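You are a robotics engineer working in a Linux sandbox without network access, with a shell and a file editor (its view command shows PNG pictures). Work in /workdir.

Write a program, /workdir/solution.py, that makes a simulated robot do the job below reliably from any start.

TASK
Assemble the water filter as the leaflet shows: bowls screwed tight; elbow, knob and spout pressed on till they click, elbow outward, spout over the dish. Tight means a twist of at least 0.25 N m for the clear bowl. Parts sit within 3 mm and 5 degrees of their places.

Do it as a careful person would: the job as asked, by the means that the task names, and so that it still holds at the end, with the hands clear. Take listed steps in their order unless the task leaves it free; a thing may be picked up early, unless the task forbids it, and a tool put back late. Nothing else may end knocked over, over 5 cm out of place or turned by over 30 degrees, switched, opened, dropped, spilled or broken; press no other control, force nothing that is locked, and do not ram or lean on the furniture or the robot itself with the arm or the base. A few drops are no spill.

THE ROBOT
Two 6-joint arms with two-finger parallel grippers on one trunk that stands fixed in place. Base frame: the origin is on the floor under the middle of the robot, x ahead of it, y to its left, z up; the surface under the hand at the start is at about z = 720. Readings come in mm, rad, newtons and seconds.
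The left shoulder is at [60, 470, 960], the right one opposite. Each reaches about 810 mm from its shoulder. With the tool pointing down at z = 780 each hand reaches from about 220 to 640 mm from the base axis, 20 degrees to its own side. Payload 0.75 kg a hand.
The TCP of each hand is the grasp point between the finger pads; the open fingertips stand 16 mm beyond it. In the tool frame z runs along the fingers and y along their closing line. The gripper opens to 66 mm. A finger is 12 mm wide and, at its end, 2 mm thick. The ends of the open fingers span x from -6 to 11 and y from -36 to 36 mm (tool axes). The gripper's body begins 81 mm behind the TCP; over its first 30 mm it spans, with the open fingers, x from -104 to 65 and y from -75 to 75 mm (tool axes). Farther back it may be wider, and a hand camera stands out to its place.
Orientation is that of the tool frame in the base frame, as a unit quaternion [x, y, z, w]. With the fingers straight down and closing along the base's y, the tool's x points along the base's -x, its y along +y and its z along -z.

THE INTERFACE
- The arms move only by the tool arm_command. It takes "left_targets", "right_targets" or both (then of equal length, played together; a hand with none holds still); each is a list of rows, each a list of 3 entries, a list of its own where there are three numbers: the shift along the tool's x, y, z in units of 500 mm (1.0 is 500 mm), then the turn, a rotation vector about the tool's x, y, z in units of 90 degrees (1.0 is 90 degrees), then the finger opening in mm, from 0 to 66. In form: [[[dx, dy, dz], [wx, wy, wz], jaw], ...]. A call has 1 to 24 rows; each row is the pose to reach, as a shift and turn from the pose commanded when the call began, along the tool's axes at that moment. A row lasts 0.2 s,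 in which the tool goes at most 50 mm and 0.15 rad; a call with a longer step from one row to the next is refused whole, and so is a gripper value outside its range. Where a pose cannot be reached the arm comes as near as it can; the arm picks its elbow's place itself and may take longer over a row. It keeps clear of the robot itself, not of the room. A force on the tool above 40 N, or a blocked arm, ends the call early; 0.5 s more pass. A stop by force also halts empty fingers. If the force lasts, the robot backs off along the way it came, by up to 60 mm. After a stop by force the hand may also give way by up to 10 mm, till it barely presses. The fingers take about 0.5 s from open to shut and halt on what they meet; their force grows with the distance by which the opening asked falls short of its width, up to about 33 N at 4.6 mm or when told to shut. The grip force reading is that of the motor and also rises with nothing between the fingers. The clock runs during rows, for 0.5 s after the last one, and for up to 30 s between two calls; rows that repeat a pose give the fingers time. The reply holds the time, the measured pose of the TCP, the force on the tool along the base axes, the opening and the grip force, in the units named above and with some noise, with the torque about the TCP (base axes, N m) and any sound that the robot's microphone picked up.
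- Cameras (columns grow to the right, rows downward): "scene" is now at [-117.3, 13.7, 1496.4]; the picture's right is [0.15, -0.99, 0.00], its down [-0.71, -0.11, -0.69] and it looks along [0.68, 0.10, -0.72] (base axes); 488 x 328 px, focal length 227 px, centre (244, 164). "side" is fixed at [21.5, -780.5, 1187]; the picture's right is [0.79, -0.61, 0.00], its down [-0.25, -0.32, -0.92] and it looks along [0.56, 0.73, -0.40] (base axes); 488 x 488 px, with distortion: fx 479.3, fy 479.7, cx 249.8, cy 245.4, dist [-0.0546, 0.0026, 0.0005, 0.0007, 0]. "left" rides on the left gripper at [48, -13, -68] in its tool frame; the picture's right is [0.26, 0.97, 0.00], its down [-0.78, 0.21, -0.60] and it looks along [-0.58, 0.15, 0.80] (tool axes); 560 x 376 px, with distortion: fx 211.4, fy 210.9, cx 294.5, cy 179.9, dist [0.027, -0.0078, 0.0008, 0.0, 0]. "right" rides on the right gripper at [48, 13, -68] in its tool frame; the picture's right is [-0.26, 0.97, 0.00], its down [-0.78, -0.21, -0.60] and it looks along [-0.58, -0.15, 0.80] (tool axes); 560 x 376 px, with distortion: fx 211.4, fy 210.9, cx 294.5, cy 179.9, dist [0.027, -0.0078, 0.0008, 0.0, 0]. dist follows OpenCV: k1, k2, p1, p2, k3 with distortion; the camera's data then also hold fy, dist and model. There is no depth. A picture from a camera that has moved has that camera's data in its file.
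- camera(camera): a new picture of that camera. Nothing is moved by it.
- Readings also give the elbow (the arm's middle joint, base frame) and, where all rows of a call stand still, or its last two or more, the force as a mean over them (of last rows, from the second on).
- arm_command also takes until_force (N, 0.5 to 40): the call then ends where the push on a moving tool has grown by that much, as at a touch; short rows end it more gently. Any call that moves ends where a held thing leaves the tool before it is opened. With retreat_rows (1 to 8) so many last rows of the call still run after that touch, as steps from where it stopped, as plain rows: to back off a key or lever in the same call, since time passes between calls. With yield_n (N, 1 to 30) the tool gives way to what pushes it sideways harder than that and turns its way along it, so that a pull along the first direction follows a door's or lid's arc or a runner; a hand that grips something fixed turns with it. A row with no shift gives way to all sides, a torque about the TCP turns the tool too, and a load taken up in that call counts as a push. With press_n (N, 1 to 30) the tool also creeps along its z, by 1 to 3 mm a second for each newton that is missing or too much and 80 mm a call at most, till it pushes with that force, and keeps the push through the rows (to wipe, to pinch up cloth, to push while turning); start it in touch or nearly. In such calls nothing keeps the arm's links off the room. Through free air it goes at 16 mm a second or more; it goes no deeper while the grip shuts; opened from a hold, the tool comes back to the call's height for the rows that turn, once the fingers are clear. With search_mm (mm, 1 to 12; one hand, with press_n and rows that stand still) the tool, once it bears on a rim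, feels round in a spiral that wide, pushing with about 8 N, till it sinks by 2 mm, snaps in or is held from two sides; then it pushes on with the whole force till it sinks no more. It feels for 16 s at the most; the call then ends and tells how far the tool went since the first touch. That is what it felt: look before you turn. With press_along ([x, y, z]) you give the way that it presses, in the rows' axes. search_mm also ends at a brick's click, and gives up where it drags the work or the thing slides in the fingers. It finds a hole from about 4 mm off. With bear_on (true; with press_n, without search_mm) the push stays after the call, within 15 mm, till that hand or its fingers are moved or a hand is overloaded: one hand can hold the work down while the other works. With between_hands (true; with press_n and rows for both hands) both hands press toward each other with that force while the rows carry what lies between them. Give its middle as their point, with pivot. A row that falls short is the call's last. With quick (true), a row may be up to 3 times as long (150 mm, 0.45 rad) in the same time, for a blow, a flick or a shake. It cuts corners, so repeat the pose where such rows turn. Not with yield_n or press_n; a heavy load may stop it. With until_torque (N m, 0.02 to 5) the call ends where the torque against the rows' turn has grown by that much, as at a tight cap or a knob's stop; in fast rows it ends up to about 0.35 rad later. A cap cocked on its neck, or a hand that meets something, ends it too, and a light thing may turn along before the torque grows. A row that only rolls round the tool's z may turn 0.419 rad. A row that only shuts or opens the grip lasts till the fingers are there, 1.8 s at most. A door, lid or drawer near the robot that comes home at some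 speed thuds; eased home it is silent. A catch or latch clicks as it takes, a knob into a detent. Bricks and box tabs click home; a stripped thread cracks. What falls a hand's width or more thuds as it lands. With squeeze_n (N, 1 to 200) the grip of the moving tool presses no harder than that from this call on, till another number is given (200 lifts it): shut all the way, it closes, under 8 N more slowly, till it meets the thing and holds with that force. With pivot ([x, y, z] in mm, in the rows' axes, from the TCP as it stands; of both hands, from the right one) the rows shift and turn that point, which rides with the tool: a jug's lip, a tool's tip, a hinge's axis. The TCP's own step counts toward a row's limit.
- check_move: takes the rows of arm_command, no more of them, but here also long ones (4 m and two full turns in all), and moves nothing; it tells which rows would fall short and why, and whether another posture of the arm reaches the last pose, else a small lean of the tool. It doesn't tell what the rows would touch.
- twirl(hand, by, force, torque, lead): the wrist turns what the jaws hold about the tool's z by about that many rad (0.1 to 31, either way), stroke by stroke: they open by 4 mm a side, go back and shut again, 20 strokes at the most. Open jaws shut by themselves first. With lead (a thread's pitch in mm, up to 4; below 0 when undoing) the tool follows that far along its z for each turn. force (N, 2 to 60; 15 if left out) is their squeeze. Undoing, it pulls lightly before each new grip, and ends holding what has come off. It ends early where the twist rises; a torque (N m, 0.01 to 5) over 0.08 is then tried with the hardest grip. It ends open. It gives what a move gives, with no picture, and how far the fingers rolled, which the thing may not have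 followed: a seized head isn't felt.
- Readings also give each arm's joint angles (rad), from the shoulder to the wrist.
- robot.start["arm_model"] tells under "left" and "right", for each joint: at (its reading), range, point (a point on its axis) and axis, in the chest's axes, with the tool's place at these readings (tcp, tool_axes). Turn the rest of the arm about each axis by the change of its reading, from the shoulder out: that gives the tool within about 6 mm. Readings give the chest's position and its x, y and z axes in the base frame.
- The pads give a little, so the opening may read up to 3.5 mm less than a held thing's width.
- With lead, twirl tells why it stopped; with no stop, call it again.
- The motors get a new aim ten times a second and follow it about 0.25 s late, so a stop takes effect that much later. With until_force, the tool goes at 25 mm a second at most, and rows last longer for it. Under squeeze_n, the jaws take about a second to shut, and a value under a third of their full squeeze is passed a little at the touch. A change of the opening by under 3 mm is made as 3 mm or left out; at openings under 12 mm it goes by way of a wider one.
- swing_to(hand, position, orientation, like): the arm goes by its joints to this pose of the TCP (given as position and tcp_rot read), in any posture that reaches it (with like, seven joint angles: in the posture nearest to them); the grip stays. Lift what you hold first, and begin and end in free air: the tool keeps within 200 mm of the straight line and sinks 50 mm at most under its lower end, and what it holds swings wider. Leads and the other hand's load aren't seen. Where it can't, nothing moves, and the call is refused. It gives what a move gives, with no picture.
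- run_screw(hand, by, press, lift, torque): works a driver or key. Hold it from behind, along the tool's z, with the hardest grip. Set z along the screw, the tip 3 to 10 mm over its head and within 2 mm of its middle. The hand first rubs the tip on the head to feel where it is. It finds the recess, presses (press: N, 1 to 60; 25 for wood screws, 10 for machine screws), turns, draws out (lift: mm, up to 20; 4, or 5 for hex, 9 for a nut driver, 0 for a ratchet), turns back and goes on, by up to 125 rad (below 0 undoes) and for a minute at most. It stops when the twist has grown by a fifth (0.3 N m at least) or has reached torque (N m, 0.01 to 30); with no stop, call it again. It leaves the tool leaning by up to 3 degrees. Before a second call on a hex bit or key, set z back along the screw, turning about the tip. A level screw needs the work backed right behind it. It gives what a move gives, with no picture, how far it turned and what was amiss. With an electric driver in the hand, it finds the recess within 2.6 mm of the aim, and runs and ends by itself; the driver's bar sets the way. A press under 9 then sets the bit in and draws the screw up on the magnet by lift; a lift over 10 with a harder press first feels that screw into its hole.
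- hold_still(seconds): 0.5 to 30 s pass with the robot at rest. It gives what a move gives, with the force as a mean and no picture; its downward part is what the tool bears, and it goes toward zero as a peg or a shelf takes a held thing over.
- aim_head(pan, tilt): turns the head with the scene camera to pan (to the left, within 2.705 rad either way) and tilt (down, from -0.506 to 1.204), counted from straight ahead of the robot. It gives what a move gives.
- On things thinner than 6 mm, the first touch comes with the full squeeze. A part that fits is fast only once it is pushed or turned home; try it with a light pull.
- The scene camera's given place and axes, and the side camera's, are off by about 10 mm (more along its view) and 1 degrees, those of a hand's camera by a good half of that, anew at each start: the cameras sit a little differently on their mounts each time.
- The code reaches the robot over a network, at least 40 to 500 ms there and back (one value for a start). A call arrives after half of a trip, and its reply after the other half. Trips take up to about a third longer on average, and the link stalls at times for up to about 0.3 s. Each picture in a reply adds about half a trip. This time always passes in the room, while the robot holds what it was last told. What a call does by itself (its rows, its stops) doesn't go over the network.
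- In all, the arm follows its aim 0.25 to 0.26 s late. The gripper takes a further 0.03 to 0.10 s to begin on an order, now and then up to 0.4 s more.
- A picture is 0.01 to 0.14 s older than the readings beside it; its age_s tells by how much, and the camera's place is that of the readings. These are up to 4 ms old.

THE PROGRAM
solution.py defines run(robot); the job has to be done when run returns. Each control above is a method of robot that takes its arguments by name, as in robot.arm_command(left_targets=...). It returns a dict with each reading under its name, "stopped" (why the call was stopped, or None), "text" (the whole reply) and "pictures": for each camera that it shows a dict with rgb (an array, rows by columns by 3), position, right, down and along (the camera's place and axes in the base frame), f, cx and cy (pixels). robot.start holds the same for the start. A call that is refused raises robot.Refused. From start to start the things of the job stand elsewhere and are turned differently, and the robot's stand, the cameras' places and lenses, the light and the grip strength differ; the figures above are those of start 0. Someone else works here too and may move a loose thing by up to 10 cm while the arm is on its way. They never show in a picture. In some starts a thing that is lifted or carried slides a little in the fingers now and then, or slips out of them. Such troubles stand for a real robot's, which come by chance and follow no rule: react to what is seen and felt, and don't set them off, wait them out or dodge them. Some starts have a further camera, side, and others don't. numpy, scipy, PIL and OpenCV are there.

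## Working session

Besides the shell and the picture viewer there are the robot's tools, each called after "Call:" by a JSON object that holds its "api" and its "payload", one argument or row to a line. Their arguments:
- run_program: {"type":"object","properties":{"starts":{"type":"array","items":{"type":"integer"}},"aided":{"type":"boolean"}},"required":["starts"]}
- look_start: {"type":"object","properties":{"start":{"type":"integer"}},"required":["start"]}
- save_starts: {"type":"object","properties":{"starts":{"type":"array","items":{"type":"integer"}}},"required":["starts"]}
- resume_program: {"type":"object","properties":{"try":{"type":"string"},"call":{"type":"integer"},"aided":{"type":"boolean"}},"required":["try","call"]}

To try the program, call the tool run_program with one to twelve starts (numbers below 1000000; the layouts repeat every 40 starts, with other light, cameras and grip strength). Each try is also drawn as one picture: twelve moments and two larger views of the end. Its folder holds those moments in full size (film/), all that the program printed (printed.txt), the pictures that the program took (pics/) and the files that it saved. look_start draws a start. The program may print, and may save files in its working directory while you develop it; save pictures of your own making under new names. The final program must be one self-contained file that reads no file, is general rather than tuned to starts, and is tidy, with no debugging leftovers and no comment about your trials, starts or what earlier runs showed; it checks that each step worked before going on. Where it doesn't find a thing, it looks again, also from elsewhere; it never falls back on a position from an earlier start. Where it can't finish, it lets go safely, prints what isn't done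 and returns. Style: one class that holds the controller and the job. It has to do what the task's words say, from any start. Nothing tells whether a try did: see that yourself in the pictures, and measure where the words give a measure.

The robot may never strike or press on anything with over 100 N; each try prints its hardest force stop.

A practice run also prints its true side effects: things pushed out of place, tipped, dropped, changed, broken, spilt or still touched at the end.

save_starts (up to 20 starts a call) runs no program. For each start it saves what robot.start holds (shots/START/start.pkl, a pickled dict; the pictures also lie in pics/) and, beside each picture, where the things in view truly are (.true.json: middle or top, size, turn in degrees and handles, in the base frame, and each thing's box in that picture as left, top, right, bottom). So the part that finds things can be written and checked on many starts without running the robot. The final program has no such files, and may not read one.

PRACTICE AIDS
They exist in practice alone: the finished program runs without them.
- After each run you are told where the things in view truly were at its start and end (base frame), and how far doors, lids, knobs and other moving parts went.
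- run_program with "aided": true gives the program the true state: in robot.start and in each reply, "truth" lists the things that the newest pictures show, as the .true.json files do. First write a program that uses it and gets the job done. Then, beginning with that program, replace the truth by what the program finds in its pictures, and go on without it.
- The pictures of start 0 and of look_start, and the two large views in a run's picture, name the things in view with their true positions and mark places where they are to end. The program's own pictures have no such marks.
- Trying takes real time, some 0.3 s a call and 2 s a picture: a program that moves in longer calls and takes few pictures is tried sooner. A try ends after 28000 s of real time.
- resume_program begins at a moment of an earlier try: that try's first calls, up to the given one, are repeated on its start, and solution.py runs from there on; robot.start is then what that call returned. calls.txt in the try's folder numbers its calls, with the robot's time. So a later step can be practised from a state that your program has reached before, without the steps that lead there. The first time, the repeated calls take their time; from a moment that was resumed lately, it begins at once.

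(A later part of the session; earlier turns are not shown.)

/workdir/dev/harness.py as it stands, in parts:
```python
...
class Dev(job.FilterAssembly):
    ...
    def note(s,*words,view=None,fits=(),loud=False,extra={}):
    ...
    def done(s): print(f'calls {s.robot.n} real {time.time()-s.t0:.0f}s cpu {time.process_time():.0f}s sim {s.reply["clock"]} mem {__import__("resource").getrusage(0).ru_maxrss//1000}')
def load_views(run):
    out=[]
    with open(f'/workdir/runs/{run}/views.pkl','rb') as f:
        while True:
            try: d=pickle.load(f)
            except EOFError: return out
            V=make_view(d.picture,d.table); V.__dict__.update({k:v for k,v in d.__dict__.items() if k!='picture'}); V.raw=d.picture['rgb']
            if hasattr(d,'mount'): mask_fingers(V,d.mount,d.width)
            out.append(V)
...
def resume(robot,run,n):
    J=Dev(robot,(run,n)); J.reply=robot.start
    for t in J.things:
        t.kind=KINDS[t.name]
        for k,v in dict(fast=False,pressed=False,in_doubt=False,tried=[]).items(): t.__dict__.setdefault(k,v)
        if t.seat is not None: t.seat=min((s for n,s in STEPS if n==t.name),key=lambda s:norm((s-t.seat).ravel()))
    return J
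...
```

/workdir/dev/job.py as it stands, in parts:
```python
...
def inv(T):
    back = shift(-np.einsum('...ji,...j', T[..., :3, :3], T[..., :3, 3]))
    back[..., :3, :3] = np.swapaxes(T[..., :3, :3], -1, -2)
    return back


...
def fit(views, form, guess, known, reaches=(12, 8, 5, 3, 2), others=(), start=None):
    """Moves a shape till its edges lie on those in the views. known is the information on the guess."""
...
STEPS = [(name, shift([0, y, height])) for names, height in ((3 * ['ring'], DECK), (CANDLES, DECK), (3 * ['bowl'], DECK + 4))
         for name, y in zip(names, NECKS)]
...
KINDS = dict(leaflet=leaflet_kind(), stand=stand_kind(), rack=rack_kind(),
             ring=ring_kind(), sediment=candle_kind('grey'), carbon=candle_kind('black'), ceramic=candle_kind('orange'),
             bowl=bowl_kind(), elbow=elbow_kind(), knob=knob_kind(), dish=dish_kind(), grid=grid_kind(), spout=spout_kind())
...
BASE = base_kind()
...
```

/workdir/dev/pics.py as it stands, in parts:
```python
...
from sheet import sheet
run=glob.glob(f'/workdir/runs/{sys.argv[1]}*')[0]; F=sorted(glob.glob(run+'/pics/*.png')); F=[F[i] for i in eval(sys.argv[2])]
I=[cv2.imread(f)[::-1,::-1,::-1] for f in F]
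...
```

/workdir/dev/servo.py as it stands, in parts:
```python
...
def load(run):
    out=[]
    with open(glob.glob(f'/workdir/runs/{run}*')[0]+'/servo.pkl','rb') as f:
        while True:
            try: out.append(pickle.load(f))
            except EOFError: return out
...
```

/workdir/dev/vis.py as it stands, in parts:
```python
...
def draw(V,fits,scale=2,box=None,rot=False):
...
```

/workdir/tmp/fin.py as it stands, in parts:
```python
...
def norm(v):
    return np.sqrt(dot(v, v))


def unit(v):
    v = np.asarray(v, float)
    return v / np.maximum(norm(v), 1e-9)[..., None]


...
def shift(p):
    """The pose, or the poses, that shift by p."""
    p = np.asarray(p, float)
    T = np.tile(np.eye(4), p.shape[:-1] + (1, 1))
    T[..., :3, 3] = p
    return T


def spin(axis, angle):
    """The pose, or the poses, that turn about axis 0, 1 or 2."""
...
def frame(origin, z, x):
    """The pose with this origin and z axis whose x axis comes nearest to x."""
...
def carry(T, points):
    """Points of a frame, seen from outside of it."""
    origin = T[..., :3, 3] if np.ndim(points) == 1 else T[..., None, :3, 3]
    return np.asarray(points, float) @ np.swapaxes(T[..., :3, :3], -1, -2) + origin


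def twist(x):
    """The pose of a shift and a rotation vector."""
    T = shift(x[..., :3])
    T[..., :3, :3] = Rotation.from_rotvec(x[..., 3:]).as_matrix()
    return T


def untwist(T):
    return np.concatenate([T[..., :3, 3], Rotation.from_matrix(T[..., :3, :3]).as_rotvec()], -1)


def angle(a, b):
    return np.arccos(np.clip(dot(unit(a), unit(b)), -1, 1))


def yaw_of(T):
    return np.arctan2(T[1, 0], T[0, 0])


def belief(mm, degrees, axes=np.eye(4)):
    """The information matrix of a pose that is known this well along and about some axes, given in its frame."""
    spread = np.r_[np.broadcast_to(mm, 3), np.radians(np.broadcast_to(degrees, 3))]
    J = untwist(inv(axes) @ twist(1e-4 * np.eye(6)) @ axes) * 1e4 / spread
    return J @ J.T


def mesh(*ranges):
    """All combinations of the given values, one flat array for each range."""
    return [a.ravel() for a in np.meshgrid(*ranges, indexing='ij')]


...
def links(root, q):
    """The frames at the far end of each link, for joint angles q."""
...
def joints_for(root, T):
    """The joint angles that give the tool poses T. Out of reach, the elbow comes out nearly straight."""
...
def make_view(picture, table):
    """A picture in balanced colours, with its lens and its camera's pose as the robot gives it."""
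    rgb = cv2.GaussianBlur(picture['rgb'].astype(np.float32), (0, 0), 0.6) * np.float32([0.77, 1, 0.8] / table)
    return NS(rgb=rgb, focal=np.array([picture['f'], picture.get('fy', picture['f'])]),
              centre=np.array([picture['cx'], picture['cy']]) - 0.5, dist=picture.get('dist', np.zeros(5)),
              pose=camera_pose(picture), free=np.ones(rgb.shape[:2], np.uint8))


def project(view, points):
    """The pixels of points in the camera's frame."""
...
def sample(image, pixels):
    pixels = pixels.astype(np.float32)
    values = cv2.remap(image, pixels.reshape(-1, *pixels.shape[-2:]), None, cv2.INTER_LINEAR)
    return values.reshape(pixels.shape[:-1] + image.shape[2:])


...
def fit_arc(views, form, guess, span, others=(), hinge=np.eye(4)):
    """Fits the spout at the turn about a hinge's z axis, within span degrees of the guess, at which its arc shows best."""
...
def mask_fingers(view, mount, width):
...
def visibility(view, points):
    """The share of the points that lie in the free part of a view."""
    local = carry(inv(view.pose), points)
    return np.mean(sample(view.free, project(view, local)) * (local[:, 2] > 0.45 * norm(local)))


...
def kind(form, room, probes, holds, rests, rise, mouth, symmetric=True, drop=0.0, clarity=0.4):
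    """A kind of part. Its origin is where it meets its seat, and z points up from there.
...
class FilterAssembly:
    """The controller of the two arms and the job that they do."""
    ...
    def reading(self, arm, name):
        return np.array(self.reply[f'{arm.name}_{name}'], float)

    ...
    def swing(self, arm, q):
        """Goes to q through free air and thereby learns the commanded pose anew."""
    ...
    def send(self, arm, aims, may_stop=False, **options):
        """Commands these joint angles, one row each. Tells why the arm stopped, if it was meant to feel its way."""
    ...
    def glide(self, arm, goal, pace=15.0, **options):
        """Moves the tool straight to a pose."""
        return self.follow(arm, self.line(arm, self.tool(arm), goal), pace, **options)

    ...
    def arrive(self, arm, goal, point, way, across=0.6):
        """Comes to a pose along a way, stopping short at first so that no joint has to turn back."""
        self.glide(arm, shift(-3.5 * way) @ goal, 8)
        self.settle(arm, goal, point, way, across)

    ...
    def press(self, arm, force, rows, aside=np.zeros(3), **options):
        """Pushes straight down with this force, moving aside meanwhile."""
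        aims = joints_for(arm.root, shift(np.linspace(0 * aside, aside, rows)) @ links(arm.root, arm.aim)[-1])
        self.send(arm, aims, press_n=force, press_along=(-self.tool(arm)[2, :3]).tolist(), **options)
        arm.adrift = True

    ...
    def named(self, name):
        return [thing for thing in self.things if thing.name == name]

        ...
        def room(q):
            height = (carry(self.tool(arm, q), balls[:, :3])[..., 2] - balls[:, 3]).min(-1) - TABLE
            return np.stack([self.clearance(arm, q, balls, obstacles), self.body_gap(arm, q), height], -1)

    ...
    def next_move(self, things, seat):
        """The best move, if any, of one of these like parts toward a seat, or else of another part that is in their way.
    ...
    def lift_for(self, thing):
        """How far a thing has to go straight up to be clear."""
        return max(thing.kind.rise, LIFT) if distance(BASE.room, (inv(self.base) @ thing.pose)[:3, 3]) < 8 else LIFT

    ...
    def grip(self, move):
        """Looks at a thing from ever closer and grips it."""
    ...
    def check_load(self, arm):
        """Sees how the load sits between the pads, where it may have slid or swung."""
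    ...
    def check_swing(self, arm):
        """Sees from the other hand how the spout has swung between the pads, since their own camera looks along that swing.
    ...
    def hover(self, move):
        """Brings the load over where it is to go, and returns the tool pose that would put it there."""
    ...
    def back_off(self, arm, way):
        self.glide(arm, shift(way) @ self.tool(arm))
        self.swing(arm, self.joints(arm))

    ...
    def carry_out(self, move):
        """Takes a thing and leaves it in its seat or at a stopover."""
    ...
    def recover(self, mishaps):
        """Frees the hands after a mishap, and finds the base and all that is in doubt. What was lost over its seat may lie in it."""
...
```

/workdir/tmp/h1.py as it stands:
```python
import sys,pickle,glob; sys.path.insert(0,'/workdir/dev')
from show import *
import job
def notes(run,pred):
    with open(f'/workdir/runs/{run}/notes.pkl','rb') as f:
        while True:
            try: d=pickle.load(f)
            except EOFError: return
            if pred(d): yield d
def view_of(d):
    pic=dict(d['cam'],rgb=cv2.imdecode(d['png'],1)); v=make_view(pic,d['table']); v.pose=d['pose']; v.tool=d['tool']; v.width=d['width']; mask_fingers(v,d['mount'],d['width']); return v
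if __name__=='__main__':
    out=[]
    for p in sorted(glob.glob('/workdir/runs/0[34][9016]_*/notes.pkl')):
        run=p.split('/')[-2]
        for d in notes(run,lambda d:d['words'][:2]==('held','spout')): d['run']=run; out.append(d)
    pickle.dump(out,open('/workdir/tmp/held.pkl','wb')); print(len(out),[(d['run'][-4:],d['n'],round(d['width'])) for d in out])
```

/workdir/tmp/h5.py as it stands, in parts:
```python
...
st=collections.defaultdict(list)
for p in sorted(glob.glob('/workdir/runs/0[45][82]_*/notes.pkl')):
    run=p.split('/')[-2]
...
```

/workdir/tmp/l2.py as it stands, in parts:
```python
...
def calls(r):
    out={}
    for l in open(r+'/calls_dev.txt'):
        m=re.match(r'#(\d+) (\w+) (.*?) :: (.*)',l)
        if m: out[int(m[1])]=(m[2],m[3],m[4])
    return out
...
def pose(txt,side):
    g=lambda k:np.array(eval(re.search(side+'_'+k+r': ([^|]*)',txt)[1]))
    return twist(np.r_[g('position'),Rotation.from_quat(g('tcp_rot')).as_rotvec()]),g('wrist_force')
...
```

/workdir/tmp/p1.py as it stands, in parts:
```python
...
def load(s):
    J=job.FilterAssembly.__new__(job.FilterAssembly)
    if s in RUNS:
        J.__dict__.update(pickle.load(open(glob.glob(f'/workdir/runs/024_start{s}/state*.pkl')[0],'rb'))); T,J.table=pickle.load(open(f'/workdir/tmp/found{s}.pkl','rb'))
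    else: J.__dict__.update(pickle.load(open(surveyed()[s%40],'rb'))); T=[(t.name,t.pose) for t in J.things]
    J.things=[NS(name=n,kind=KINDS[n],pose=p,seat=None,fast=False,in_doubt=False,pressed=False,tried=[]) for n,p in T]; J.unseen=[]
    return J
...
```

```bash
cd /workdir && cat > tmp/exp_spout.py <<'E'
from harness import *
def wiggle(J,arm,point,deg=5,force=5):
    tool=J.tool(arm); up=frame(point,tool[2,:3],Y)
    ph=np.linspace(0,4*np.pi,17)[1:]; amp=np.radians(deg)*np.minimum(1,np.minimum(ph,4*np.pi-ph)/1.5)
    turns=spin(0,np.r_[amp*np.cos(ph),0,0])@spin(1,np.r_[amp*np.sin(ph),0,0])
    poses=links(arm.root,arm.aim)[-1]@up@turns@inv(up)
    J.send(arm,joints_for(arm.root,poses),press_n=force,press_along=(-tool[2,:3]).tolist()); arm.adrift=True
def trial(J,N,strategies):
    t=J.named('spout')[0]; seat0=STEPS[-1][1]; rng=np.random.default_rng(J.robot.n); k=0; move=None; stuck=0
    while k<N:
        try:
            if move is None:
                move=J.next_move([t],seat0)
                if move.stopover is not None: J.carry_out(move); move=None; continue
                J.grip(move); arm=move.arm; J.glide(arm,shift(J.lift_for(t)*Z)@J.tool(arm)); J.check_load(arm)
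            k+=1; kind=t.kind
            goal=J.hover(move); a=rng.uniform(0,6.28); goal=shift(rng.uniform(0,1.5)*np.array([np.cos(a),np.sin(a),0]))@goal; seat=goal@arm.load.pose
            def offset(): return (J.tool(arm)@arm.load.pose-seat)[:3,3]
            def rec(tag):
                z0=offset()[2]; F=J.reading(arm,'wrist_force'); ok=J.check_swing(arm); o=offset(); tr=[x for x in J.robot.truth if 'spout' in x['name']]
                return f"{tag}(z{z0:.1f}>{o[2]:.1f} l{norm(o[:2]):.0f} t{np.degrees(angle((J.tool(arm)@arm.load.pose)[:3,2],Z)):.0f} F{norm(F[:2]):.0f}"+(f" TRUE z{tr[0]['centre'][2]-827:.0f} t{tr[0]['tilt']})" if tr else ')')
            J.arrive(arm,shift((kind.mouth+7)*Z)@goal,arm.load.pose[:3,3],-Z)
            J.glide(arm,shift((kind.mouth-3)*Z-offset())@J.tool(arm),4); J.press(arm,4,9)
            s=rec('P')
            if 11.5<offset()[2]<18.5: J.press(arm,4,7,search_mm=4); s+=' '+rec('search')
            if 4.5<offset()[2]<11.5:
                st=strategies[stuck%len(strategies)]; stuck+=1
                if st=='search': J.press(arm,4,7,search_mm=3)
                elif st=='wiggle': wiggle(J,arm,carry(arm.load.pose,5*Z))
                elif st=='more': J.press(arm,6,12)
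                s+=' *'+rec(st)
            J.note('EXP',s); J.back_off(arm,(kind.rise-offset()[2])*Z)
        except Trouble as e:
            J.note('EXP trouble',e); J.recover([e]); move=None
            if t.seat is not None: t.seat=None; t.in_doubt=True; J.recover([])
    J.done()
E
cat > solution.py <<'E'
import sys; sys.path.insert(0,'/workdir/dev'); sys.path.insert(0,'/workdir/tmp')
from exp_spout import *
@guarded
def run(robot): trial(resume(robot,'052_start265',761),30,['wiggle','search'])
E
grep -n '^ *76[0-2]' runs/052_start265/calls.txt | cut -c1-120
```

```text
760:760 1399.3 s swing_to
761:761 1399.5 s camera
762:762 1405.5 s arm_command
```

Call:
{"api": "resume_program", "payload": {
  "try": "052_start265",
  "call": 761,
  "aided": true
}}

```text
start 265: the program ran to its end; ended at 3193 s after 926 calls; force stops 0; side effects: wf spout is still touched; picture: runs/053_start265/film.png
truly, at the start (base frame, mm): red seal ring middle [264.0, 27.0, 734.0], turned -90.0 degrees; sediment candle middle [491.0, 9.0, 767.0], turned 120.0 degrees; red seal ring middle [265.0, -54.0, 734.0], turned -90.0 degrees; carbon candle middle [310.0, 198.0, 767.0], turned -4.0 degrees; red seal ring middle [264.0, -147.0, 734.0], turned -90.0 degrees; ceramic candle middle [491.0, 197.0, 767.0], turned 9.0 degrees; drip dish middle [601.0, -406.0, 732.0], turned 174.0 degrees; drip grid middle [251.0, -260.0, 727.0], turned 125.0 degrees; clear bowl middle [613.0, 278.0, 748.0], turned -174.0 degrees; clear bowl middle [446.0, 410.0, 748.0], turned -153.0 degrees; clear bowl middle [401.0, 229.0, 748.0], turned 126.0 degrees; blue inlet elbow middle [509.0, -257.0, 729.0], turned -133.0 degrees; green knob middle [292.0, -478.0, 730.0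], turned -122.0 degrees; chrome spout middle [427.0, -459.0, 735.0], turned -126.0 degrees; filter base middle [375.0, -98.0, 746.0], turned -90.0 degrees; leaflet middle [646.0, -94.0, 853.0], turned -89.0 degrees
truly, at the end (base frame, mm): red seal ring middle [370.0, 39.0, 750.0], turned -132.0 degrees; sediment candle middle [370.0, 39.0, 795.0], turned 149.0 degrees; red seal ring middle [370.0, -48.0, 750.0], turned -47.0 degrees; carbon candle middle [371.0, -48.0, 795.0], turned 94.0 degrees; red seal ring middle [372.0, -136.0, 750.0], turned -32.0 degrees; ceramic candle middle [372.0, -135.0, 795.0], turned 94.0 degrees; drip dish middle [373.0, -279.0, 743.0], turned 177.0 degrees; drip grid middle [373.0, -280.0, 756.0], turned 121.0 degrees; clear bowl middle [370.0, 39.0, 801.0], turned 45.0 degrees; clear bowl middle [371.0, -48.0, 801.0], turned -168.0 degrees; clear bowl middle [371.0, -135.0, 801.0], turned 98.0 degrees; blue inlet elbow middle [369.0, 112.0, 765.0], turned -89.0 degrees; green knob middle [344.0, -208.0, 759.0], turned 159.0 degrees; chrome spout middle [366.0, -233.0, 856.0], turned -121.0 degrees; filter base middle [371.0, -95.0, 746.0], turned -90.0 degrees; leaflet middle [646.0, -94.0, 853.0], turned -89.0 degrees
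calls 1687 real 2314s cpu 84s sim 3192.7 mem 155
```

```bash
cd /workdir && grep 'EXP\| move\| found' runs/053_start265/log.txt | cut -c1-200
```

```text
#786 EXP P(z-4.6>-4.5 l3 t2 F3 TRUE z3 t1)
#793 EXP trouble the spout does not show where it should in the fingers
#820 found spout 1.12 0.78 [516.7 -479.2 744.3 0.90 -1.77 -1.54]
#845 EXP P(z15.3>15.3 l1 t1 F4 TRUE z16 t2) search(z5.7>5.7 l6 t9 F1 TRUE z5 t6) *wiggle(z-0.8>-0.8 l3 t1 F5 TRUE z1 t1)
#852 EXP trouble the spout does not show where it should in the fingers
#880 found spout 1.18 0.81 [515.2 -478.7 743.3 0.93 -1.73 -1.56]
#893 EXP trouble the spout does not show where it should in the fingers
#922 found spout 1.18 0.80 [517.3 -478.4 742.6 0.96 -1.71 -1.58]
#930 EXP trouble the load has slipped out of the fingers
#949 found spout 1.11 0.76 [518.0 -483.0 740.8 0.91 -1.71 -1.58]
#974 EXP P(z7.4>7.5 l1 t3 F3 TRUE z15 t1) *search(z-1.9>-1.9 l3 t3 F1 TRUE z5 t6)
#992 EXP P(z6.3>6.3 l2 t8 F2 TRUE z13 t9) *wiggle(z-4.8>-4.8 l8 t8 F3 TRUE z-24 t54)
#999 EXP trouble the spout does not show where it should in the fingers
#1028 found spout 1.14 0.76 [516.1 -486.6 744.3 0.90 -1.77 -1.56]
#1054 EXP P(z15.9>15.9 l1 t5 F5 TRUE z14 t1) search(z6.9>7.0 l6 t7 F1 TRUE z5 t7) *search(z1.7>1.6 l5 t2 F2 TRUE z1 t0)
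#1061 EXP trouble the spout does not show where it should in the fingers
#1089 found spout 1.14 0.78 [520.8 -489.6 738.7 0.94 -1.70 -1.63]
#1113 EXP P(z4.8>4.7 l2 t2 F4 TRUE z14 t6) *wiggle(z2.8>2.8 l4 t2 F6 TRUE z13 t7)
#1132 EXP P(z5.2>5.1 l2 t3 F5 TRUE z15 t13) *search(z4.1>4.0 l9 t4 F3 TRUE z14 t13)
#1139 EXP trouble the spout does not show where it should in the fingers
#1167 found spout 1.15 0.78 [517.9 -490.0 741.9 0.88 -1.77 -1.60]
#1190 EXP P(z11.7>11.7 l1 t2 F7 TRUE z14 t2) search(z-1.6>-1.6 l3 t2 F2 TRUE z1 t0)
#1207 EXP P(z-1.6>-1.6 l1 t1 F6 TRUE z1 t1)
#1225 EXP P(z11.9>11.9 l2 t1 F6 TRUE z14 t1) search(z-0.0>0.0 l2 t2 F1 TRUE z1 t2)
#1246 EXP P(z11.6>11.8 l1 t3 F5 TRUE z14 t2) search(z0.9>0.9 l3 t4 F1 TRUE z2 t3)
#1266 EXP P(z10.2>10.2 l0 t5 F5 TRUE z13 t2) *wiggle(z-4.1>-4.1 l1 t1 F6 TRUE z1 t0)
#1280 EXP P(z-3.4>-3.4 l1 t1 F4 TRUE z1 t1)
#1299 EXP P(z10.3>10.4 l2 t2 F5 TRUE z14 t3) *search(z-1.7>-1.8 l1 t2 F1 TRUE z2 t3)
#1306 EXP trouble the spout does not show where it should in the fingers
#1333 found spout 1.16 0.80 [515.2 -490.6 745.5 0.87 -1.82 -1.59]
#1346 EXP trouble the spout does not show where it should in the fingers
#1375 found spout 1.14 0.78 [520.9 -489.6 740.9 0.93 -1.73 -1.66]
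#1387 EXP trouble the spout does not show where it should in the fingers
#1416 found spout 1.13 0.77 [521.6 -490.5 744.2 0.91 -1.76 -1.63]
#1424 EXP trouble the load has slipped out of the fingers
#1442 found spout 1.16 0.80 [522.8 -497.9 741.9 0.91 -1.76 -1.66]
#1468 EXP P(z9.6>9.6 l2 t0 F2 TRUE z14 t1) *wiggle(z9.3>9.5 l3 t3 F3 TRUE z13 t3)
#1488 EXP P(z-2.3>-2.3 l0 t0 F6 TRUE z1 t2)
#1504 EXP P(z-3.2>-3.2 l2 t0 F6 TRUE z1 t1)
#1512 EXP trouble the spout does not show where it should in the fingers
#1541 found spout 1.18 0.81 [519.5 -498.8 742.9 0.89 -1.78 -1.62]
#1555 EXP trouble the spout does not show where it should in the fingers
#1583 found spout 1.13 0.78 [522.6 -503.2 742.2 0.91 -1.75 -1.65]
#1594 EXP trouble the load has slipped out of the fingers
#1612 found spout 1.15 0.80 [536.9 -512.7 733.5 0.94 -1.65 -1.75]
#1612 move spout right 6.41 12.16 7.50 20 False
#1641 EXP trouble the load has slipped out of the fingers
#1660 found spout 1.08 0.70 [364.9 -572.8 733.2 -0.01 -2.26 -2.11]
#1685 EXP P(z14.5>14.4 l1 t1 F5 TRUE z14 t3) search(z0.6>0.8 l3 t2 F1 TRUE z1 t1)
```

```bash
cd /workdir && cat > tmp/h8.py <<'E'
import sys; sys.path.insert(0,'/workdir/tmp')
from h1 import *
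out=[]
for p in sorted(glob.glob('/workdir/runs/0[45][923]_*/notes.pkl')):
    run=p.split('/')[-2]
    for d in notes(run,lambda d:d['words'][0]=='swing' and 'guess' in d): d['run']=run; out.append(d)
pickle.dump(out,open('/workdir/tmp/swing.pkl','wb')); print(len(out))
for d in out:
    if d['run'][:3]!='053': continue
    t=[t for t in d['truth'] if 'spout' in t['name']]
    if not t: continue
    t=t[0]; c=np.array(t['centre']); w=d['words']; G=d['guess']
    if w[1]<.28 or w[2]<.48: print(d['n'],f'{w[1]:.2f} {w[2]:.2f} sw{w[3]:.0f}','true-guess',(c-carry(G,[35.3,0,79.5])).round(),'tilt',t['tilt'],'guess tilt',np.degrees(angle(G[:3,2],Z)).round())
E
python3 tmp/h8.py; grep -B4 'EXP trouble the spout does' runs/053_start265/log.txt | grep 'held\|swing' | cut -c1-100 | head -12
```

```text
122
793 0.23 0.51 sw-1 true-guess [-5.  2.  6.] tilt 2 guess tilt 0.0
852 0.34 0.46 sw-1 true-guess [-3.  4.  2.] tilt 2 guess tilt 0.0
893 0.39 0.43 sw-0 true-guess [-5.  6.  1.] tilt 0 guess tilt 0.0
974 0.23 0.74 sw5 true-guess [-1.  9.  7.] tilt 6 guess tilt 3.0
990 0.26 0.43 sw2 true-guess [-1.  6.  8.] tilt 9 guess tilt 8.0
992 0.18 0.31 sw-13 true-guess [  1.  45. -18.] tilt 54 guess tilt 8.0
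999 0.17 0.40 sw10 true-guess [  2.  44. -10.] tilt 44 guess tilt 0.0
1061 0.17 0.44 sw2 true-guess [-4.  3. -4.] tilt 2 guess tilt 0.0
1113 0.17 0.44 sw-21 true-guess [17. -9. 11.] tilt 7 guess tilt 2.0
1139 0.22 0.48 sw-29 true-guess [-2.  2. 10.] tilt 10 guess tilt 0.0
1306 0.20 0.61 sw3 true-guess [-4.  3.  4.] tilt 1 guess tilt 0.0
1346 0.17 0.56 sw-1 true-guess [-1.  4. -7.] tilt 4 guess tilt 0.0
1387 0.25 0.56 sw-6 true-guess [-0.  4.  6.] tilt 1 guess tilt 0.0
1512 0.26 0.66 sw0 true-guess [-6.  5.  4.] tilt 1 guess tilt 0.0
1555 0.26 0.51 sw-0 true-guess [-2. 10. -1.] tilt 3 guess tilt 0.0
#786 swing 0.48 0.74 -2.15 [0.13 -0.44 2.36 -1.95 -0.88 2.50]
#793 swing 0.23 0.51 -0.63 [0.02 0.21 0.20 -0.70 0.04 -2.68]
#843 swing 0.30 0.57 7.70 [-0.51 1.54 -0.58 7.5 1.40 4.0]
#845 swing 0.38 0.67 -6.89 [0.59 -2.67 0.56 -6.5 -2.29 0.92]
#852 swing 0.34 0.46 -0.62 [-0.00 -0.94 0.52 -0.34 -1.28 1.92]
#889 held spout 0.62 32 [-0.19 1.02 -0.08 0.06 -0.29 0.07] [21.2]
#893 swing 0.39 0.43 -0.32 [0.04 -0.01 -0.20 -0.31 -0.14 -2.76]
#990 swing 0.26 0.43 1.76 [-0.35 0.47 3.1 2.06 -0.97 0.93]
#992 swing 0.18 0.31 -13.38 [1.22 -4.5 -0.60 -12.9 -3.4 1.63]
#999 swing 0.17 0.40 10.23 [-0.82 2.92 0.51 9.8 2.63 0.51]
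#1052 swing 0.36 0.56 2.55 [-0.18 0.49 -0.51 2.50 0.48 0.26]
#1054 swing 0.44 0.57 -4.87 [0.31 -2.29 0.09 -4.5 -1.92 4.1]
```

```bash
cd /workdir && cat > tmp/h9.py <<'E'
import sys,time; sys.path.insert(0,'/workdir/tmp')
from h1 import *
D=pickle.load(open('/workdir/tmp/swing.pkl','rb')); form=KINDS['spout'].form
x,z=np.array([(0, 37), (0, 130), (9, 142.5), (20, 149.5), (55, 150.5), (71, 144), (75, 131), (75.5, 111)]).T
s=np.r_[0,np.cumsum(np.hypot(np.diff(x),np.diff(z)))]; u=np.arange(20,s[-1],5.); TUBE=np.c_[np.interp(u,s,x),0*u,np.interp(u,s,z)]
def tube_support(view,poses):
    points=carry(inv(view.pose)@poses,TUBE); pixels=project(view,points)
    normal=unit(np.gradient(pixels,axis=-2)[...,::-1]*[1,-1]); half=3.85*view.focal[0]/np.maximum(points[...,2:],15)
    sides=[]
    for side in(1,-1):
        inner,outer=(sample(view.rgb,pixels+side*(half+d)*normal) for d in(-1.2,1.2))
        sides.append(np.minimum(norm(outer-inner)/0.3,1))
    free=sample(view.free,pixels)>0
    return (np.sqrt(sides[0]*sides[1])*free).sum(-1)/(free.sum(-1)+5)
def merit(r):
    on=np.concatenate([e.points[:,0]>15 for e in r.edges]); sup=np.concatenate([e.weight for e in r.edges])*r.hit
    return sup[on].sum()/(on.sum()+10), sup.sum()/(len(on)+10)
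def old(v,d,oth): return fit_arc([v],form,d['guess'],44,oth,d['hinge'])
def new(v,d,oth,mode=0):
    G,H=d['guess'],d['hinge']; sw=np.radians(np.arange(-44,45,2)); yaw,sl=mesh(np.radians(np.arange(-15,16,3)),np.arange(-10,11,2.))
    starts=(G@H@spin(2,sw)@inv(H))[:,None]@(spin(2,yaw)@shift(sl[:,None]*Z))
    pen=0.03*(yaw/.2)**2+0.03*(sl/8)**2
    sup=tube_support(v,starts)-pen; res=[]
    for k in np.argsort(-sup.max(1))[:15]:
        j=sup[k].argmax(); r=fit([v],form,starts[k,j],belief((1,1,4),(1.5,1.5,10)),(4,3,2),oth); m=merit(r)
        r.merit=m[0]; r.worth=(m[0],m[1],m[1]+sup[k,j])[mode]-pen[j]-0.12*(abs(sw[k])>.25); r.sup=sup[k,j]; res.append(r)
    return max(res,key=lambda r:r.worth)
if __name__=='__main__':
    rows=[]
    for d in D:
        t=[t for t in d['truth'] if 'spout' in t['name']]
        if not t: continue
        t=t[0]; v=view_of(d); oth=[(KINDS[n].form,p) for n,p in d['things'] if p is not None and n not in('ring','spout')]+[(BASE.form,d['base'])]
        if visibility(v,carry(d['guess'],KINDS['spout'].room.balls[:,:3]))<.7: continue
        row=[]
        for r in (old(v,d,oth),new(v,d,oth,0),new(v,d,oth,1),new(v,d,oth,2)):
            e=carry(r.pose,[35.3,0,79.5])-t['centre']; row.append([norm(e[:2]),e[2],np.degrees(angle(r.pose[:3,2],Z))-t['tilt'],r.merit,r.share])
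        e=carry(d['guess'],[35.3,0,79.5])-t['centre']; row.append([norm(e[:2]),e[2],np.degrees(angle(d['guess'][:3,2],Z))-t['tilt'],0,0])
        rows.append((d['run'][-3:]+d['run'][:3],d['n'],t['tilt'],np.array(row)))
    pickle.dump(rows,open('/workdir/tmp/h9.pkl','wb')); A=np.array([r[3] for r in rows]); print(len(A))
    for k,nm in enumerate(['old','new0','new1','new2','guess']):
        a=A[:,k]; print(nm,'xy',np.percentile(a[:,0],[50,80,95]).round(1),'z',np.percentile(a[:,1],[5,20,50,80,95]).round(1),'tilt',np.percentile(abs(a[:,2]),[50,80,95]).round(1),'merit',np.percentile(a[:,3],[5,20,50]).round(2),'share',np.percentile(a[:,4],[5,20,50]).round(2))
    for r in rows:
        if r[3][3,0]>7 or abs(r[3][3,1])>4: print(r[0],r[1],r[2],r[3][3].round(2))
E
time python3 tmp/h9.py
```

```text
116
old xy [ 6.9  8.4 34.9] z [-8.3 -5.1 -2.4  0.1  6.7] tilt [ 1.3  3.1 23.1] merit [0.19 0.3  0.44] share [0.4  0.55 0.63]
new0 xy [ 6.4  8.8 19.5] z [-9.7 -4.7 -1.4  1.4  6. ] tilt [ 1.7  3.6 13. ] merit [0.22 0.37 0.5 ] share [0.43 0.56 0.65]
new1 xy [ 6.4  8.2 11.1] z [-9.1 -4.7 -2.1  1.3  5.4] tilt [1.7 3.  6.1] merit [0.17 0.32 0.48] share [0.53 0.59 0.66]
new2 xy [ 6.   8.2 11.4] z [-9.3 -4.4 -0.9  1.5  4.4] tilt [1.6 2.8 4.6] merit [0.17 0.3  0.47] share [0.54 0.6  0.67]
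guess xy [ 7.4 10.6 31.2] z [-8.8 -5.9 -2.1  0.7  9.3] tilt [ 1.7  5.5 34.1] merit [0. 0. 0.] share [0. 0. 0.]
230049 192 1 [ 8.18 -9.65  2.85  0.47  0.69]
230049 201 1 [ 8.11 -9.68  2.21  0.46  0.71]
230049 209 3 [10.91 -4.99 -2.24  0.5   0.73]
230049 220 1 [ 8.79 -2.23  0.41  0.53  0.76]
230049 228 1 [10.22 -0.42  1.18  0.5   0.67]
230049 238 5 [ 11.2  -11.26   0.31   0.48   0.79]
230049 323 8 [11.04 -9.23 -0.14  0.35  0.72]
230049 335 0 [ 9.84 -4.18  1.62  0.59  0.72]
233049 128 2 [ 3.53 -5.86  0.89  0.55  0.71]
241049 141 0 [ 2.37 -5.7   1.    0.3   0.6 ]
242049 146 0 [ 6.47 -5.74  3.86  0.69  0.84]
246049 110 3 [ 8.87 -2.91 -2.46  0.33  0.72]
246049 120 0 [ 8.91 -4.38  0.95  0.31  0.74]
249049 110 28 [ 6.35 -6.15  0.79  0.27  0.5 ]
249049 126 70 [ 61.51  42.49 -62.16   0.22   0.36]
249049 136 73 [ 67.8   36.64 -66.27   0.15   0.44]
249049 144 73 [ 58.83  40.89 -69.08   0.16   0.35]
249049 158 71 [ 68.19  30.47 -58.38   0.24   0.39]
249049 254 0 [7.24 3.75 3.4  0.65 0.81]
262052 860 0 [ 2.19 -5.49  1.62  0.4   0.81]
266052 931 0 [ 8.   -4.26  1.82  0.62  0.65]
269052 827 1 [12.26 -8.58 -0.04  0.32  0.76]
269052 835 32 [ 9.82 -3.73  0.15  0.41  0.64]
269052 842 7 [8.64 0.61 0.7  0.61 0.53]
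269052 882 15 [9.03 5.61 3.44 0.65 0.66]
269052 980 1 [9.31 3.91 1.36 0.67 0.67]
270052 902 4 [ 8.4  -4.71 -0.14  0.41  0.63]
270052 913 1 [10.34  2.72  2.48  0.57  0.59]
265053 793 2 [ 6.29 -7.89 -1.35  0.16  0.59]
265053 893 0 [7.76 3.19 1.61 0.38 0.56]
265053 964 2 [ 6.63 -7.96  0.46  0.2   0.65]
265053 972 1 [ 6.28 -6.76  0.82  0.21  0.68]
265053 974 6 [ 6.72 -9.72  2.53  0.27  0.8 ]
265053 992 54 [ 3.05 -4.93 -2.88  0.    0.8 ]
265053 999 44 [ 5.15 -4.8  -1.81  0.17  0.69]
265053 1052 7 [5.54 5.77 3.89 0.37 0.62]
265053 1054 0 [ 7.02 -0.33  2.98  0.35  0.54]
265053 1113 7 [ 6.05 -4.86  2.87  0.5   0.73]
265053 1130 13 [ 7.46 -9.6  -4.49  0.46  0.81]
265053 1132 13 [ 11.81 -14.05  -5.3    0.51   0.76]
265053 1198 2 [ 8.19 -0.24 -0.3   0.65  0.77]
265053 1254 2 [ 7.49 -7.46 -1.93  0.32  0.71]
265053 1266 0 [ 9.37 -2.29  0.92  0.5   0.82]
265053 1273 1 [ 7.14 -4.18 -0.24  0.54  0.65]
265053 1306 1 [ 6.01 -5.82 -0.4   0.14  0.67]
265053 1346 4 [ 7.56 -1.77  1.56  0.17  0.77]
265053 1466 1 [ 7.59 -0.31  2.13  0.53  0.6 ]
265053 1476 1 [ 8.21 -1.76 -0.91  0.53  0.59]
265053 1488 2 [ 8.52 -1.75  0.87  0.58  0.73]
265053 1512 1 [ 8.24 -0.96  0.65  0.25  0.78]
265053 1555 3 [ 7.97 -3.69 -2.84  0.18  0.58]
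real	1m55.591s
user	1m51.107s
sys	0m1.980s
```

```bash
cd /workdir; cat > tmp/h10.py <<'E'
import sys,time,json,os; sys.path.insert(0,'/workdir/tmp')
from h9 import *
from PIL import Image
def views_before(run,n,count,d):
    R=f'/workdir/runs/{run}'; calls=[l.split() for l in open(R+'/calls.txt')]; cams=[int(c[0]) for c in calls if c[-1]=='camera']
    pics=sorted(glob.glob(R+'/pics/*.png'),key=lambda p:int(os.path.basename(p).split('_')[0])); pics=[p for p in pics if not os.path.basename(p).startswith('000')]
    k=len(cams)-1-cams.index(n); sel=pics[len(pics)-k-count:len(pics)-k]
    S=pickle.load(open(sorted(glob.glob(R+'/state*.pkl'))[-1],'rb')); J=job.FilterAssembly.__new__(job.FilterAssembly); J.__dict__.update(S); out=[]
    for p in sel:
        pic=json.load(open(p[:-3]+'json')); pic['rgb']=np.array(Image.open(p).convert('RGB')); arm=[a for a in J.arms if a.name in p.split('_')[-1]][0]
        v=make_view(pic,J.tables[arm.name]); v.pose=J.tool(arm,joints_for(arm.root,v.pose@inv(arm.given_mount)))@arm.mount; mask_fingers(v,arm.mount,66); out.append(v)
    assert norm((out[0].pose-d['pose'])[:3,3])<3,(run,n)
    return out
LEAN=np.r_[[np.eye(4)],[shift(h*Z)@spin(2,a)@spin(1,t)@spin(2,-a) for t,h in((.1,3),(.21,5)) for a in AROUND[::3]]]
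def arc(views,starts,pen,oth,known,mode,top=15):
    sup=np.mean([tube_support(v,starts) for v in views],0)-pen; res=[]
    for k in np.argsort(-sup.max(1))[:top]:
        j=sup[k].argmax(); r=fit(views,form,starts[k,j],known,(4,3,2),oth); m=merit(r)
        r.merit=(m[0]+sup[k,j],m[1]+sup[k,j],m[0])[mode]; res.append(r)
    return max(res,key=lambda r:r.merit)
if __name__=='__main__':
  for p in sorted(glob.glob('/workdir/runs/0[45][82]_*/notes.pkl')):
    run=p.split('/')[-2]
    for d in notes(run,lambda d:d['words'][:2]==('inspect','spout')):
        t=[t for t in d['truth'] if 'spout' in t['name']]
        if not t or (run[-3:]=='265' and d['n']>830): continue
        t=t[0]; V=views_before(run,d['n'],3,d); oth=[(KINDS[n].form,p) for n,p in d['things'] if p is not None and n not in('ring','spout')]+[(BASE.form,d['base'])]
        seat=d['fit']@inv(twist(d['words'][4]/[1,1,1,57,57,57])); starts=seat@(LEAN@spin(2,np.radians(np.arange(-180,180,2)))[:,None]); pen=0.25*angle(LEAN[:,:3,2],Z)
        def show(P,sh): return f"{sh:.2f} y{(np.degrees(yaw_of(inv(seat)@P))-t['yaw']-90+np.degrees(yaw_of(d['base']))+90)%180-90:5.1f} t{np.degrees(angle(P[:3,2],Z)):2.0f} e{norm(carry(P,[35.3,0,79.5])-t['centre']):3.0f}"
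        rs=[arc(V,starts,pen,oth,belief((1,1,4),(3,3,10)),m) for m in(0,1)]
        print(run[-3:],d['n'],f"T{t['tilt']:2}",'|',show(d['fit'],d['words'][2]),'|',' | '.join(show(r.pose,r.share) for r in rs),flush=True)
E
time python3 tmp/h10.py
```

```text
221 795 T 0 | 0.65 y  0.9 t 1 e  1 | 0.63 y  1.0 t 1 e  1 | 0.63 y  1.0 t 1 e  1
221 822 T 0 | 0.64 y  2.8 t 0 e  0 | 0.56 y  2.0 t 1 e  1 | 0.56 y  2.0 t 1 e  1
227 759 T 0 | 0.61 y -0.4 t 0 e  3 | 0.60 y -0.6 t 1 e  3 | 0.60 y -0.6 t 1 e  3
227 786 T 0 | 0.67 y  2.2 t 1 e  4 | 0.62 y  1.8 t 1 e  4 | 0.62 y  1.8 t 1 e  4
228 910 T 0 | 0.63 y -1.4 t 0 e  5 | 0.62 y -1.5 t 0 e  5 | 0.60 y -0.2 t 0 e  5
228 937 T 0 | 0.61 y  0.0 t 0 e  6 | 0.62 y  0.4 t 1 e  6 | 0.62 y  0.4 t 1 e  6
230 833 T100 | 0.31 y 23.9 t 0 e 80 | 0.38 y-28.2 t 5 e 64 | 0.38 y-26.9 t 5 e 65
231 762 T 0 | 0.67 y -1.8 t 0 e  4 | 0.66 y -1.5 t 1 e  3 | 0.66 y -1.5 t 1 e  3
231 785 T 0 | 0.71 y  1.9 t 1 e  3 | 0.70 y  1.9 t 1 e  3 | 0.70 y  1.9 t 1 e  3
232 818 T 0 | 0.64 y  1.4 t 1 e  3 | 0.63 y -0.9 t 1 e  4 | 0.63 y -0.9 t 1 e  4
232 847 T 0 | 0.63 y  1.4 t 1 e  3 | 0.67 y  1.4 t 1 e  3 | 0.67 y  1.4 t 1 e  3
234 885 T 0 | 0.60 y -2.5 t 1 e  3 | 0.60 y -2.5 t 1 e  3 | 0.60 y -2.5 t 1 e  3
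234 915 T 0 | 0.70 y  1.1 t 1 e  2 | 0.70 y  1.1 t 1 e  2 | 0.70 y  1.1 t 1 e  2
238 831 T 0 | 0.70 y  0.7 t 0 e  2 | 0.69 y  0.9 t 0 e  2 | 0.69 y  0.9 t 0 e  2
238 855 T 0 | 0.65 y  1.7 t 0 e  3 | 0.63 y  1.4 t 1 e  2 | 0.63 y  1.4 t 1 e  2
260 848 T 0 | 0.54 y -0.3 t 0 e  2 | 0.55 y  0.0 t 0 e  2 | 0.55 y  0.0 t 0 e  2
260 880 T 0 | 0.62 y  1.0 t 1 e  2 | 0.62 y  0.9 t 1 e  2 | 0.62 y  0.9 t 1 e  2
261 830 T 0 | 0.71 y -0.5 t 1 e  3 | 0.70 y  0.4 t 1 e  2 | 0.70 y  0.4 t 1 e  2
261 851 T 0 | 0.62 y  3.4 t 0 e  3 | 0.66 y  3.2 t 1 e  3 | 0.66 y  3.2 t 1 e  3
261 873 T 0 | 0.72 y  4.3 t 0 e  1 | 0.72 y  2.8 t 0 e  2 | 0.72 y  2.8 t 0 e  2
261 922 T 8 | 0.47 y -0.7 t 2 e  7 | 0.65 y  1.7 t 7 e  2 | 0.65 y  1.7 t 7 e  2
261 951 T 8 | 0.55 y  1.4 t 3 e  5 | 0.61 y  0.8 t 6 e  2 | 0.61 y  0.8 t 6 e  2
261 979 T 8 | 0.55 y  1.6 t 2 e  7 | 0.73 y  1.8 t 6 e  2 | 0.73 y  1.8 t 6 e  2
261 1009 T 0 | 0.67 y  1.6 t 1 e  3 | 0.67 y  1.7 t 1 e  3 | 0.67 y  1.7 t 1 e  3
261 1038 T 0 | 0.59 y  1.4 t 1 e  2 | 0.59 y  1.2 t 1 e  2 | 0.58 y -0.4 t 1 e  3
262 871 T 0 | 0.61 y  0.9 t 0 e  4 | 0.61 y  1.3 t 0 e  4 | 0.61 y  1.3 t 0 e  4
262 898 T 0 | 0.67 y  1.1 t 0 e  5 | 0.68 y  0.8 t 0 e  6 | 0.68 y  0.8 t 0 e  6
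263 985 T 0 | 0.57 y -0.0 t 1 e  1 | 0.60 y  0.9 t 1 e  2 | 0.60 y  0.9 t 1 e  2
263 1013 T 0 | 0.63 y  0.1 t 0 e  3 | 0.61 y  0.0 t 1 e  3 | 0.61 y  0.0 t 1 e  3
264 853 T 0 | 0.61 y -0.4 t 1 e  6 | 0.59 y -0.3 t 1 e  6 | 0.59 y -0.3 t 1 e  6
264 880 T 0 | 0.64 y  1.4 t 0 e  7 | 0.63 y  1.1 t 0 e  7 | 0.63 y  1.1 t 0 e  7
265 795 T14 | 0.40 y-57.1 t 1 e 29 | 0.51 y-14.4 t13 e 10 | 0.51 y-14.4 t13 e 10
265 811 T14 | 0.37 y-55.5 t 1 e 27 | 0.47 y-51.8 t 6 e 25 | 0.47 y-51.8 t 6 e 25
265 827 T14 | 0.39 y-52.9 t 1 e 26 | 0.52 y-21.7 t13 e 14 | 0.52 y-21.7 t13 e 14
266 943 T 0 | 0.63 y -0.7 t 1 e  5 | 0.63 y -1.0 t 1 e  4 | 0.63 y -1.0 t 1 e  4
266 974 T 0 | 0.64 y -0.1 t 1 e  3 | 0.62 y -0.0 t 1 e  3 | 0.62 y -0.0 t 1 e  3
269 1004 T 0 | 0.67 y  2.0 t 0 e  9 | 0.66 y  1.9 t 0 e  9 | 0.66 y  1.9 t 0 e  9
269 1027 T 0 | 0.65 y  1.8 t 1 e 10 | 0.63 y  1.8 t 1 e 10 | 0.63 y  1.8 t 1 e 10
270 925 T 0 | 0.67 y -0.8 t 1 e  8 | 0.67 y -0.1 t 1 e  8 | 0.67 y -0.1 t 1 e  8
270 949 T 0 | 0.68 y  1.6 t 1 e  7 | 0.68 y  1.5 t 1 e  7 | 0.68 y  1.5 t 1 e  7
real	0m38.600s
user	0m36.362s
sys	0m1.021s
```

```bash
cd /workdir && cat > tmp/h11.py <<'E'
import sys; sys.path.insert(0,'/workdir/tmp')
from h10 import *
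LEAN=np.r_[[np.eye(4)],[shift((9+h)*Z)@spin(2,a)@spin(1,t)@spin(2,-a)@shift(-9*Z) for t,h in((.08,2),(.16,4),(.24,6)) for a in AROUND]]
ims=[]
for run,ns in(('052_start265',(795,811,827,845,870)),('052_start261',(922,951))):
    for d in notes(run,lambda d:d['words'][:2]==('inspect','spout') and d['n'] in ns):
        t=[t for t in d['truth'] if 'spout' in t['name']][0]; V=views_before(run,d['n'],3,d); oth=[(KINDS[n].form,p) for n,p in d['things'] if p is not None and n not in('ring','spout')]+[(BASE.form,d['base'])]
        seat=d['fit']@inv(twist(d['words'][4]/[1,1,1,57,57,57])); starts=seat@(LEAN@spin(2,np.radians(np.arange(-180,180,2)))[:,None]); pen=0.15*angle(LEAN[:,:3,2],Z)
        def show(P,sh): return f"{sh:.2f} y{(np.degrees(yaw_of(inv(seat)@P))-t['yaw']-90+np.degrees(yaw_of(d['base']))+90)%180-90:5.1f} t{np.degrees(angle(P[:3,2],Z)):2.0f} e{norm(carry(P,[35.3,0,79.5])-t['centre']):3.0f} {untwist(inv(seat)@P)[:3].round()}"
        t0=time.time(); r=arc(V,starts,pen,oth,belief((1,1,4),(3,3,10)),0); t1=time.time()-t0; r2=fit(V,form,r.pose,belief((1,1,4),(3,3,10)),(4,3,2),oth)
        print(d['n'],t['tilt'],show(r.pose,r.share),'|',show(r2.pose,r2.share),f'{t1:.1f}s')
        if d['n']==795: ims=[draw(v,[fit([v],form,r2.pose,belief(.01,.01),(2,),oth)],2)[::-1,::-1][200:,250:900] for v in V]
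cv2.imwrite('/workdir/tmp/s.png',np.hstack(ims)[...,::-1])
E
python3 tmp/h11.py
```

```text
795 14 0.59 y -2.4 t15 e  8 [2. 1. 8.] | 0.59 y -2.2 t15 e  8 [1. 1. 8.] 0.7s
811 14 0.57 y -2.1 t15 e  8 [2. 1. 7.] | 0.59 y -2.0 t15 e  8 [2. 1. 8.] 0.7s
827 14 0.63 y -3.4 t14 e  8 [2. 1. 7.] | 0.58 y -2.7 t15 e  8 [1. 1. 7.] 0.6s
845 14 0.60 y -3.8 t14 e  7 [2. 1. 8.] | 0.60 y -3.7 t14 e  7 [1. 1. 8.] 0.6s
870 14 0.63 y -1.9 t15 e  8 [2. 1. 6.] | 0.62 y -1.2 t15 e  7 [1. 1. 6.] 0.6s
922 8 0.72 y  5.1 t 8 e  2 [-1. -0.  4.] | 0.71 y  3.2 t 8 e  2 [-1. -1.  5.] 0.7s
951 8 0.63 y  4.3 t 8 e  1 [-1. -0.  5.] | 0.67 y  3.3 t 8 e  2 [-1. -1.  6.] 0.6s
```

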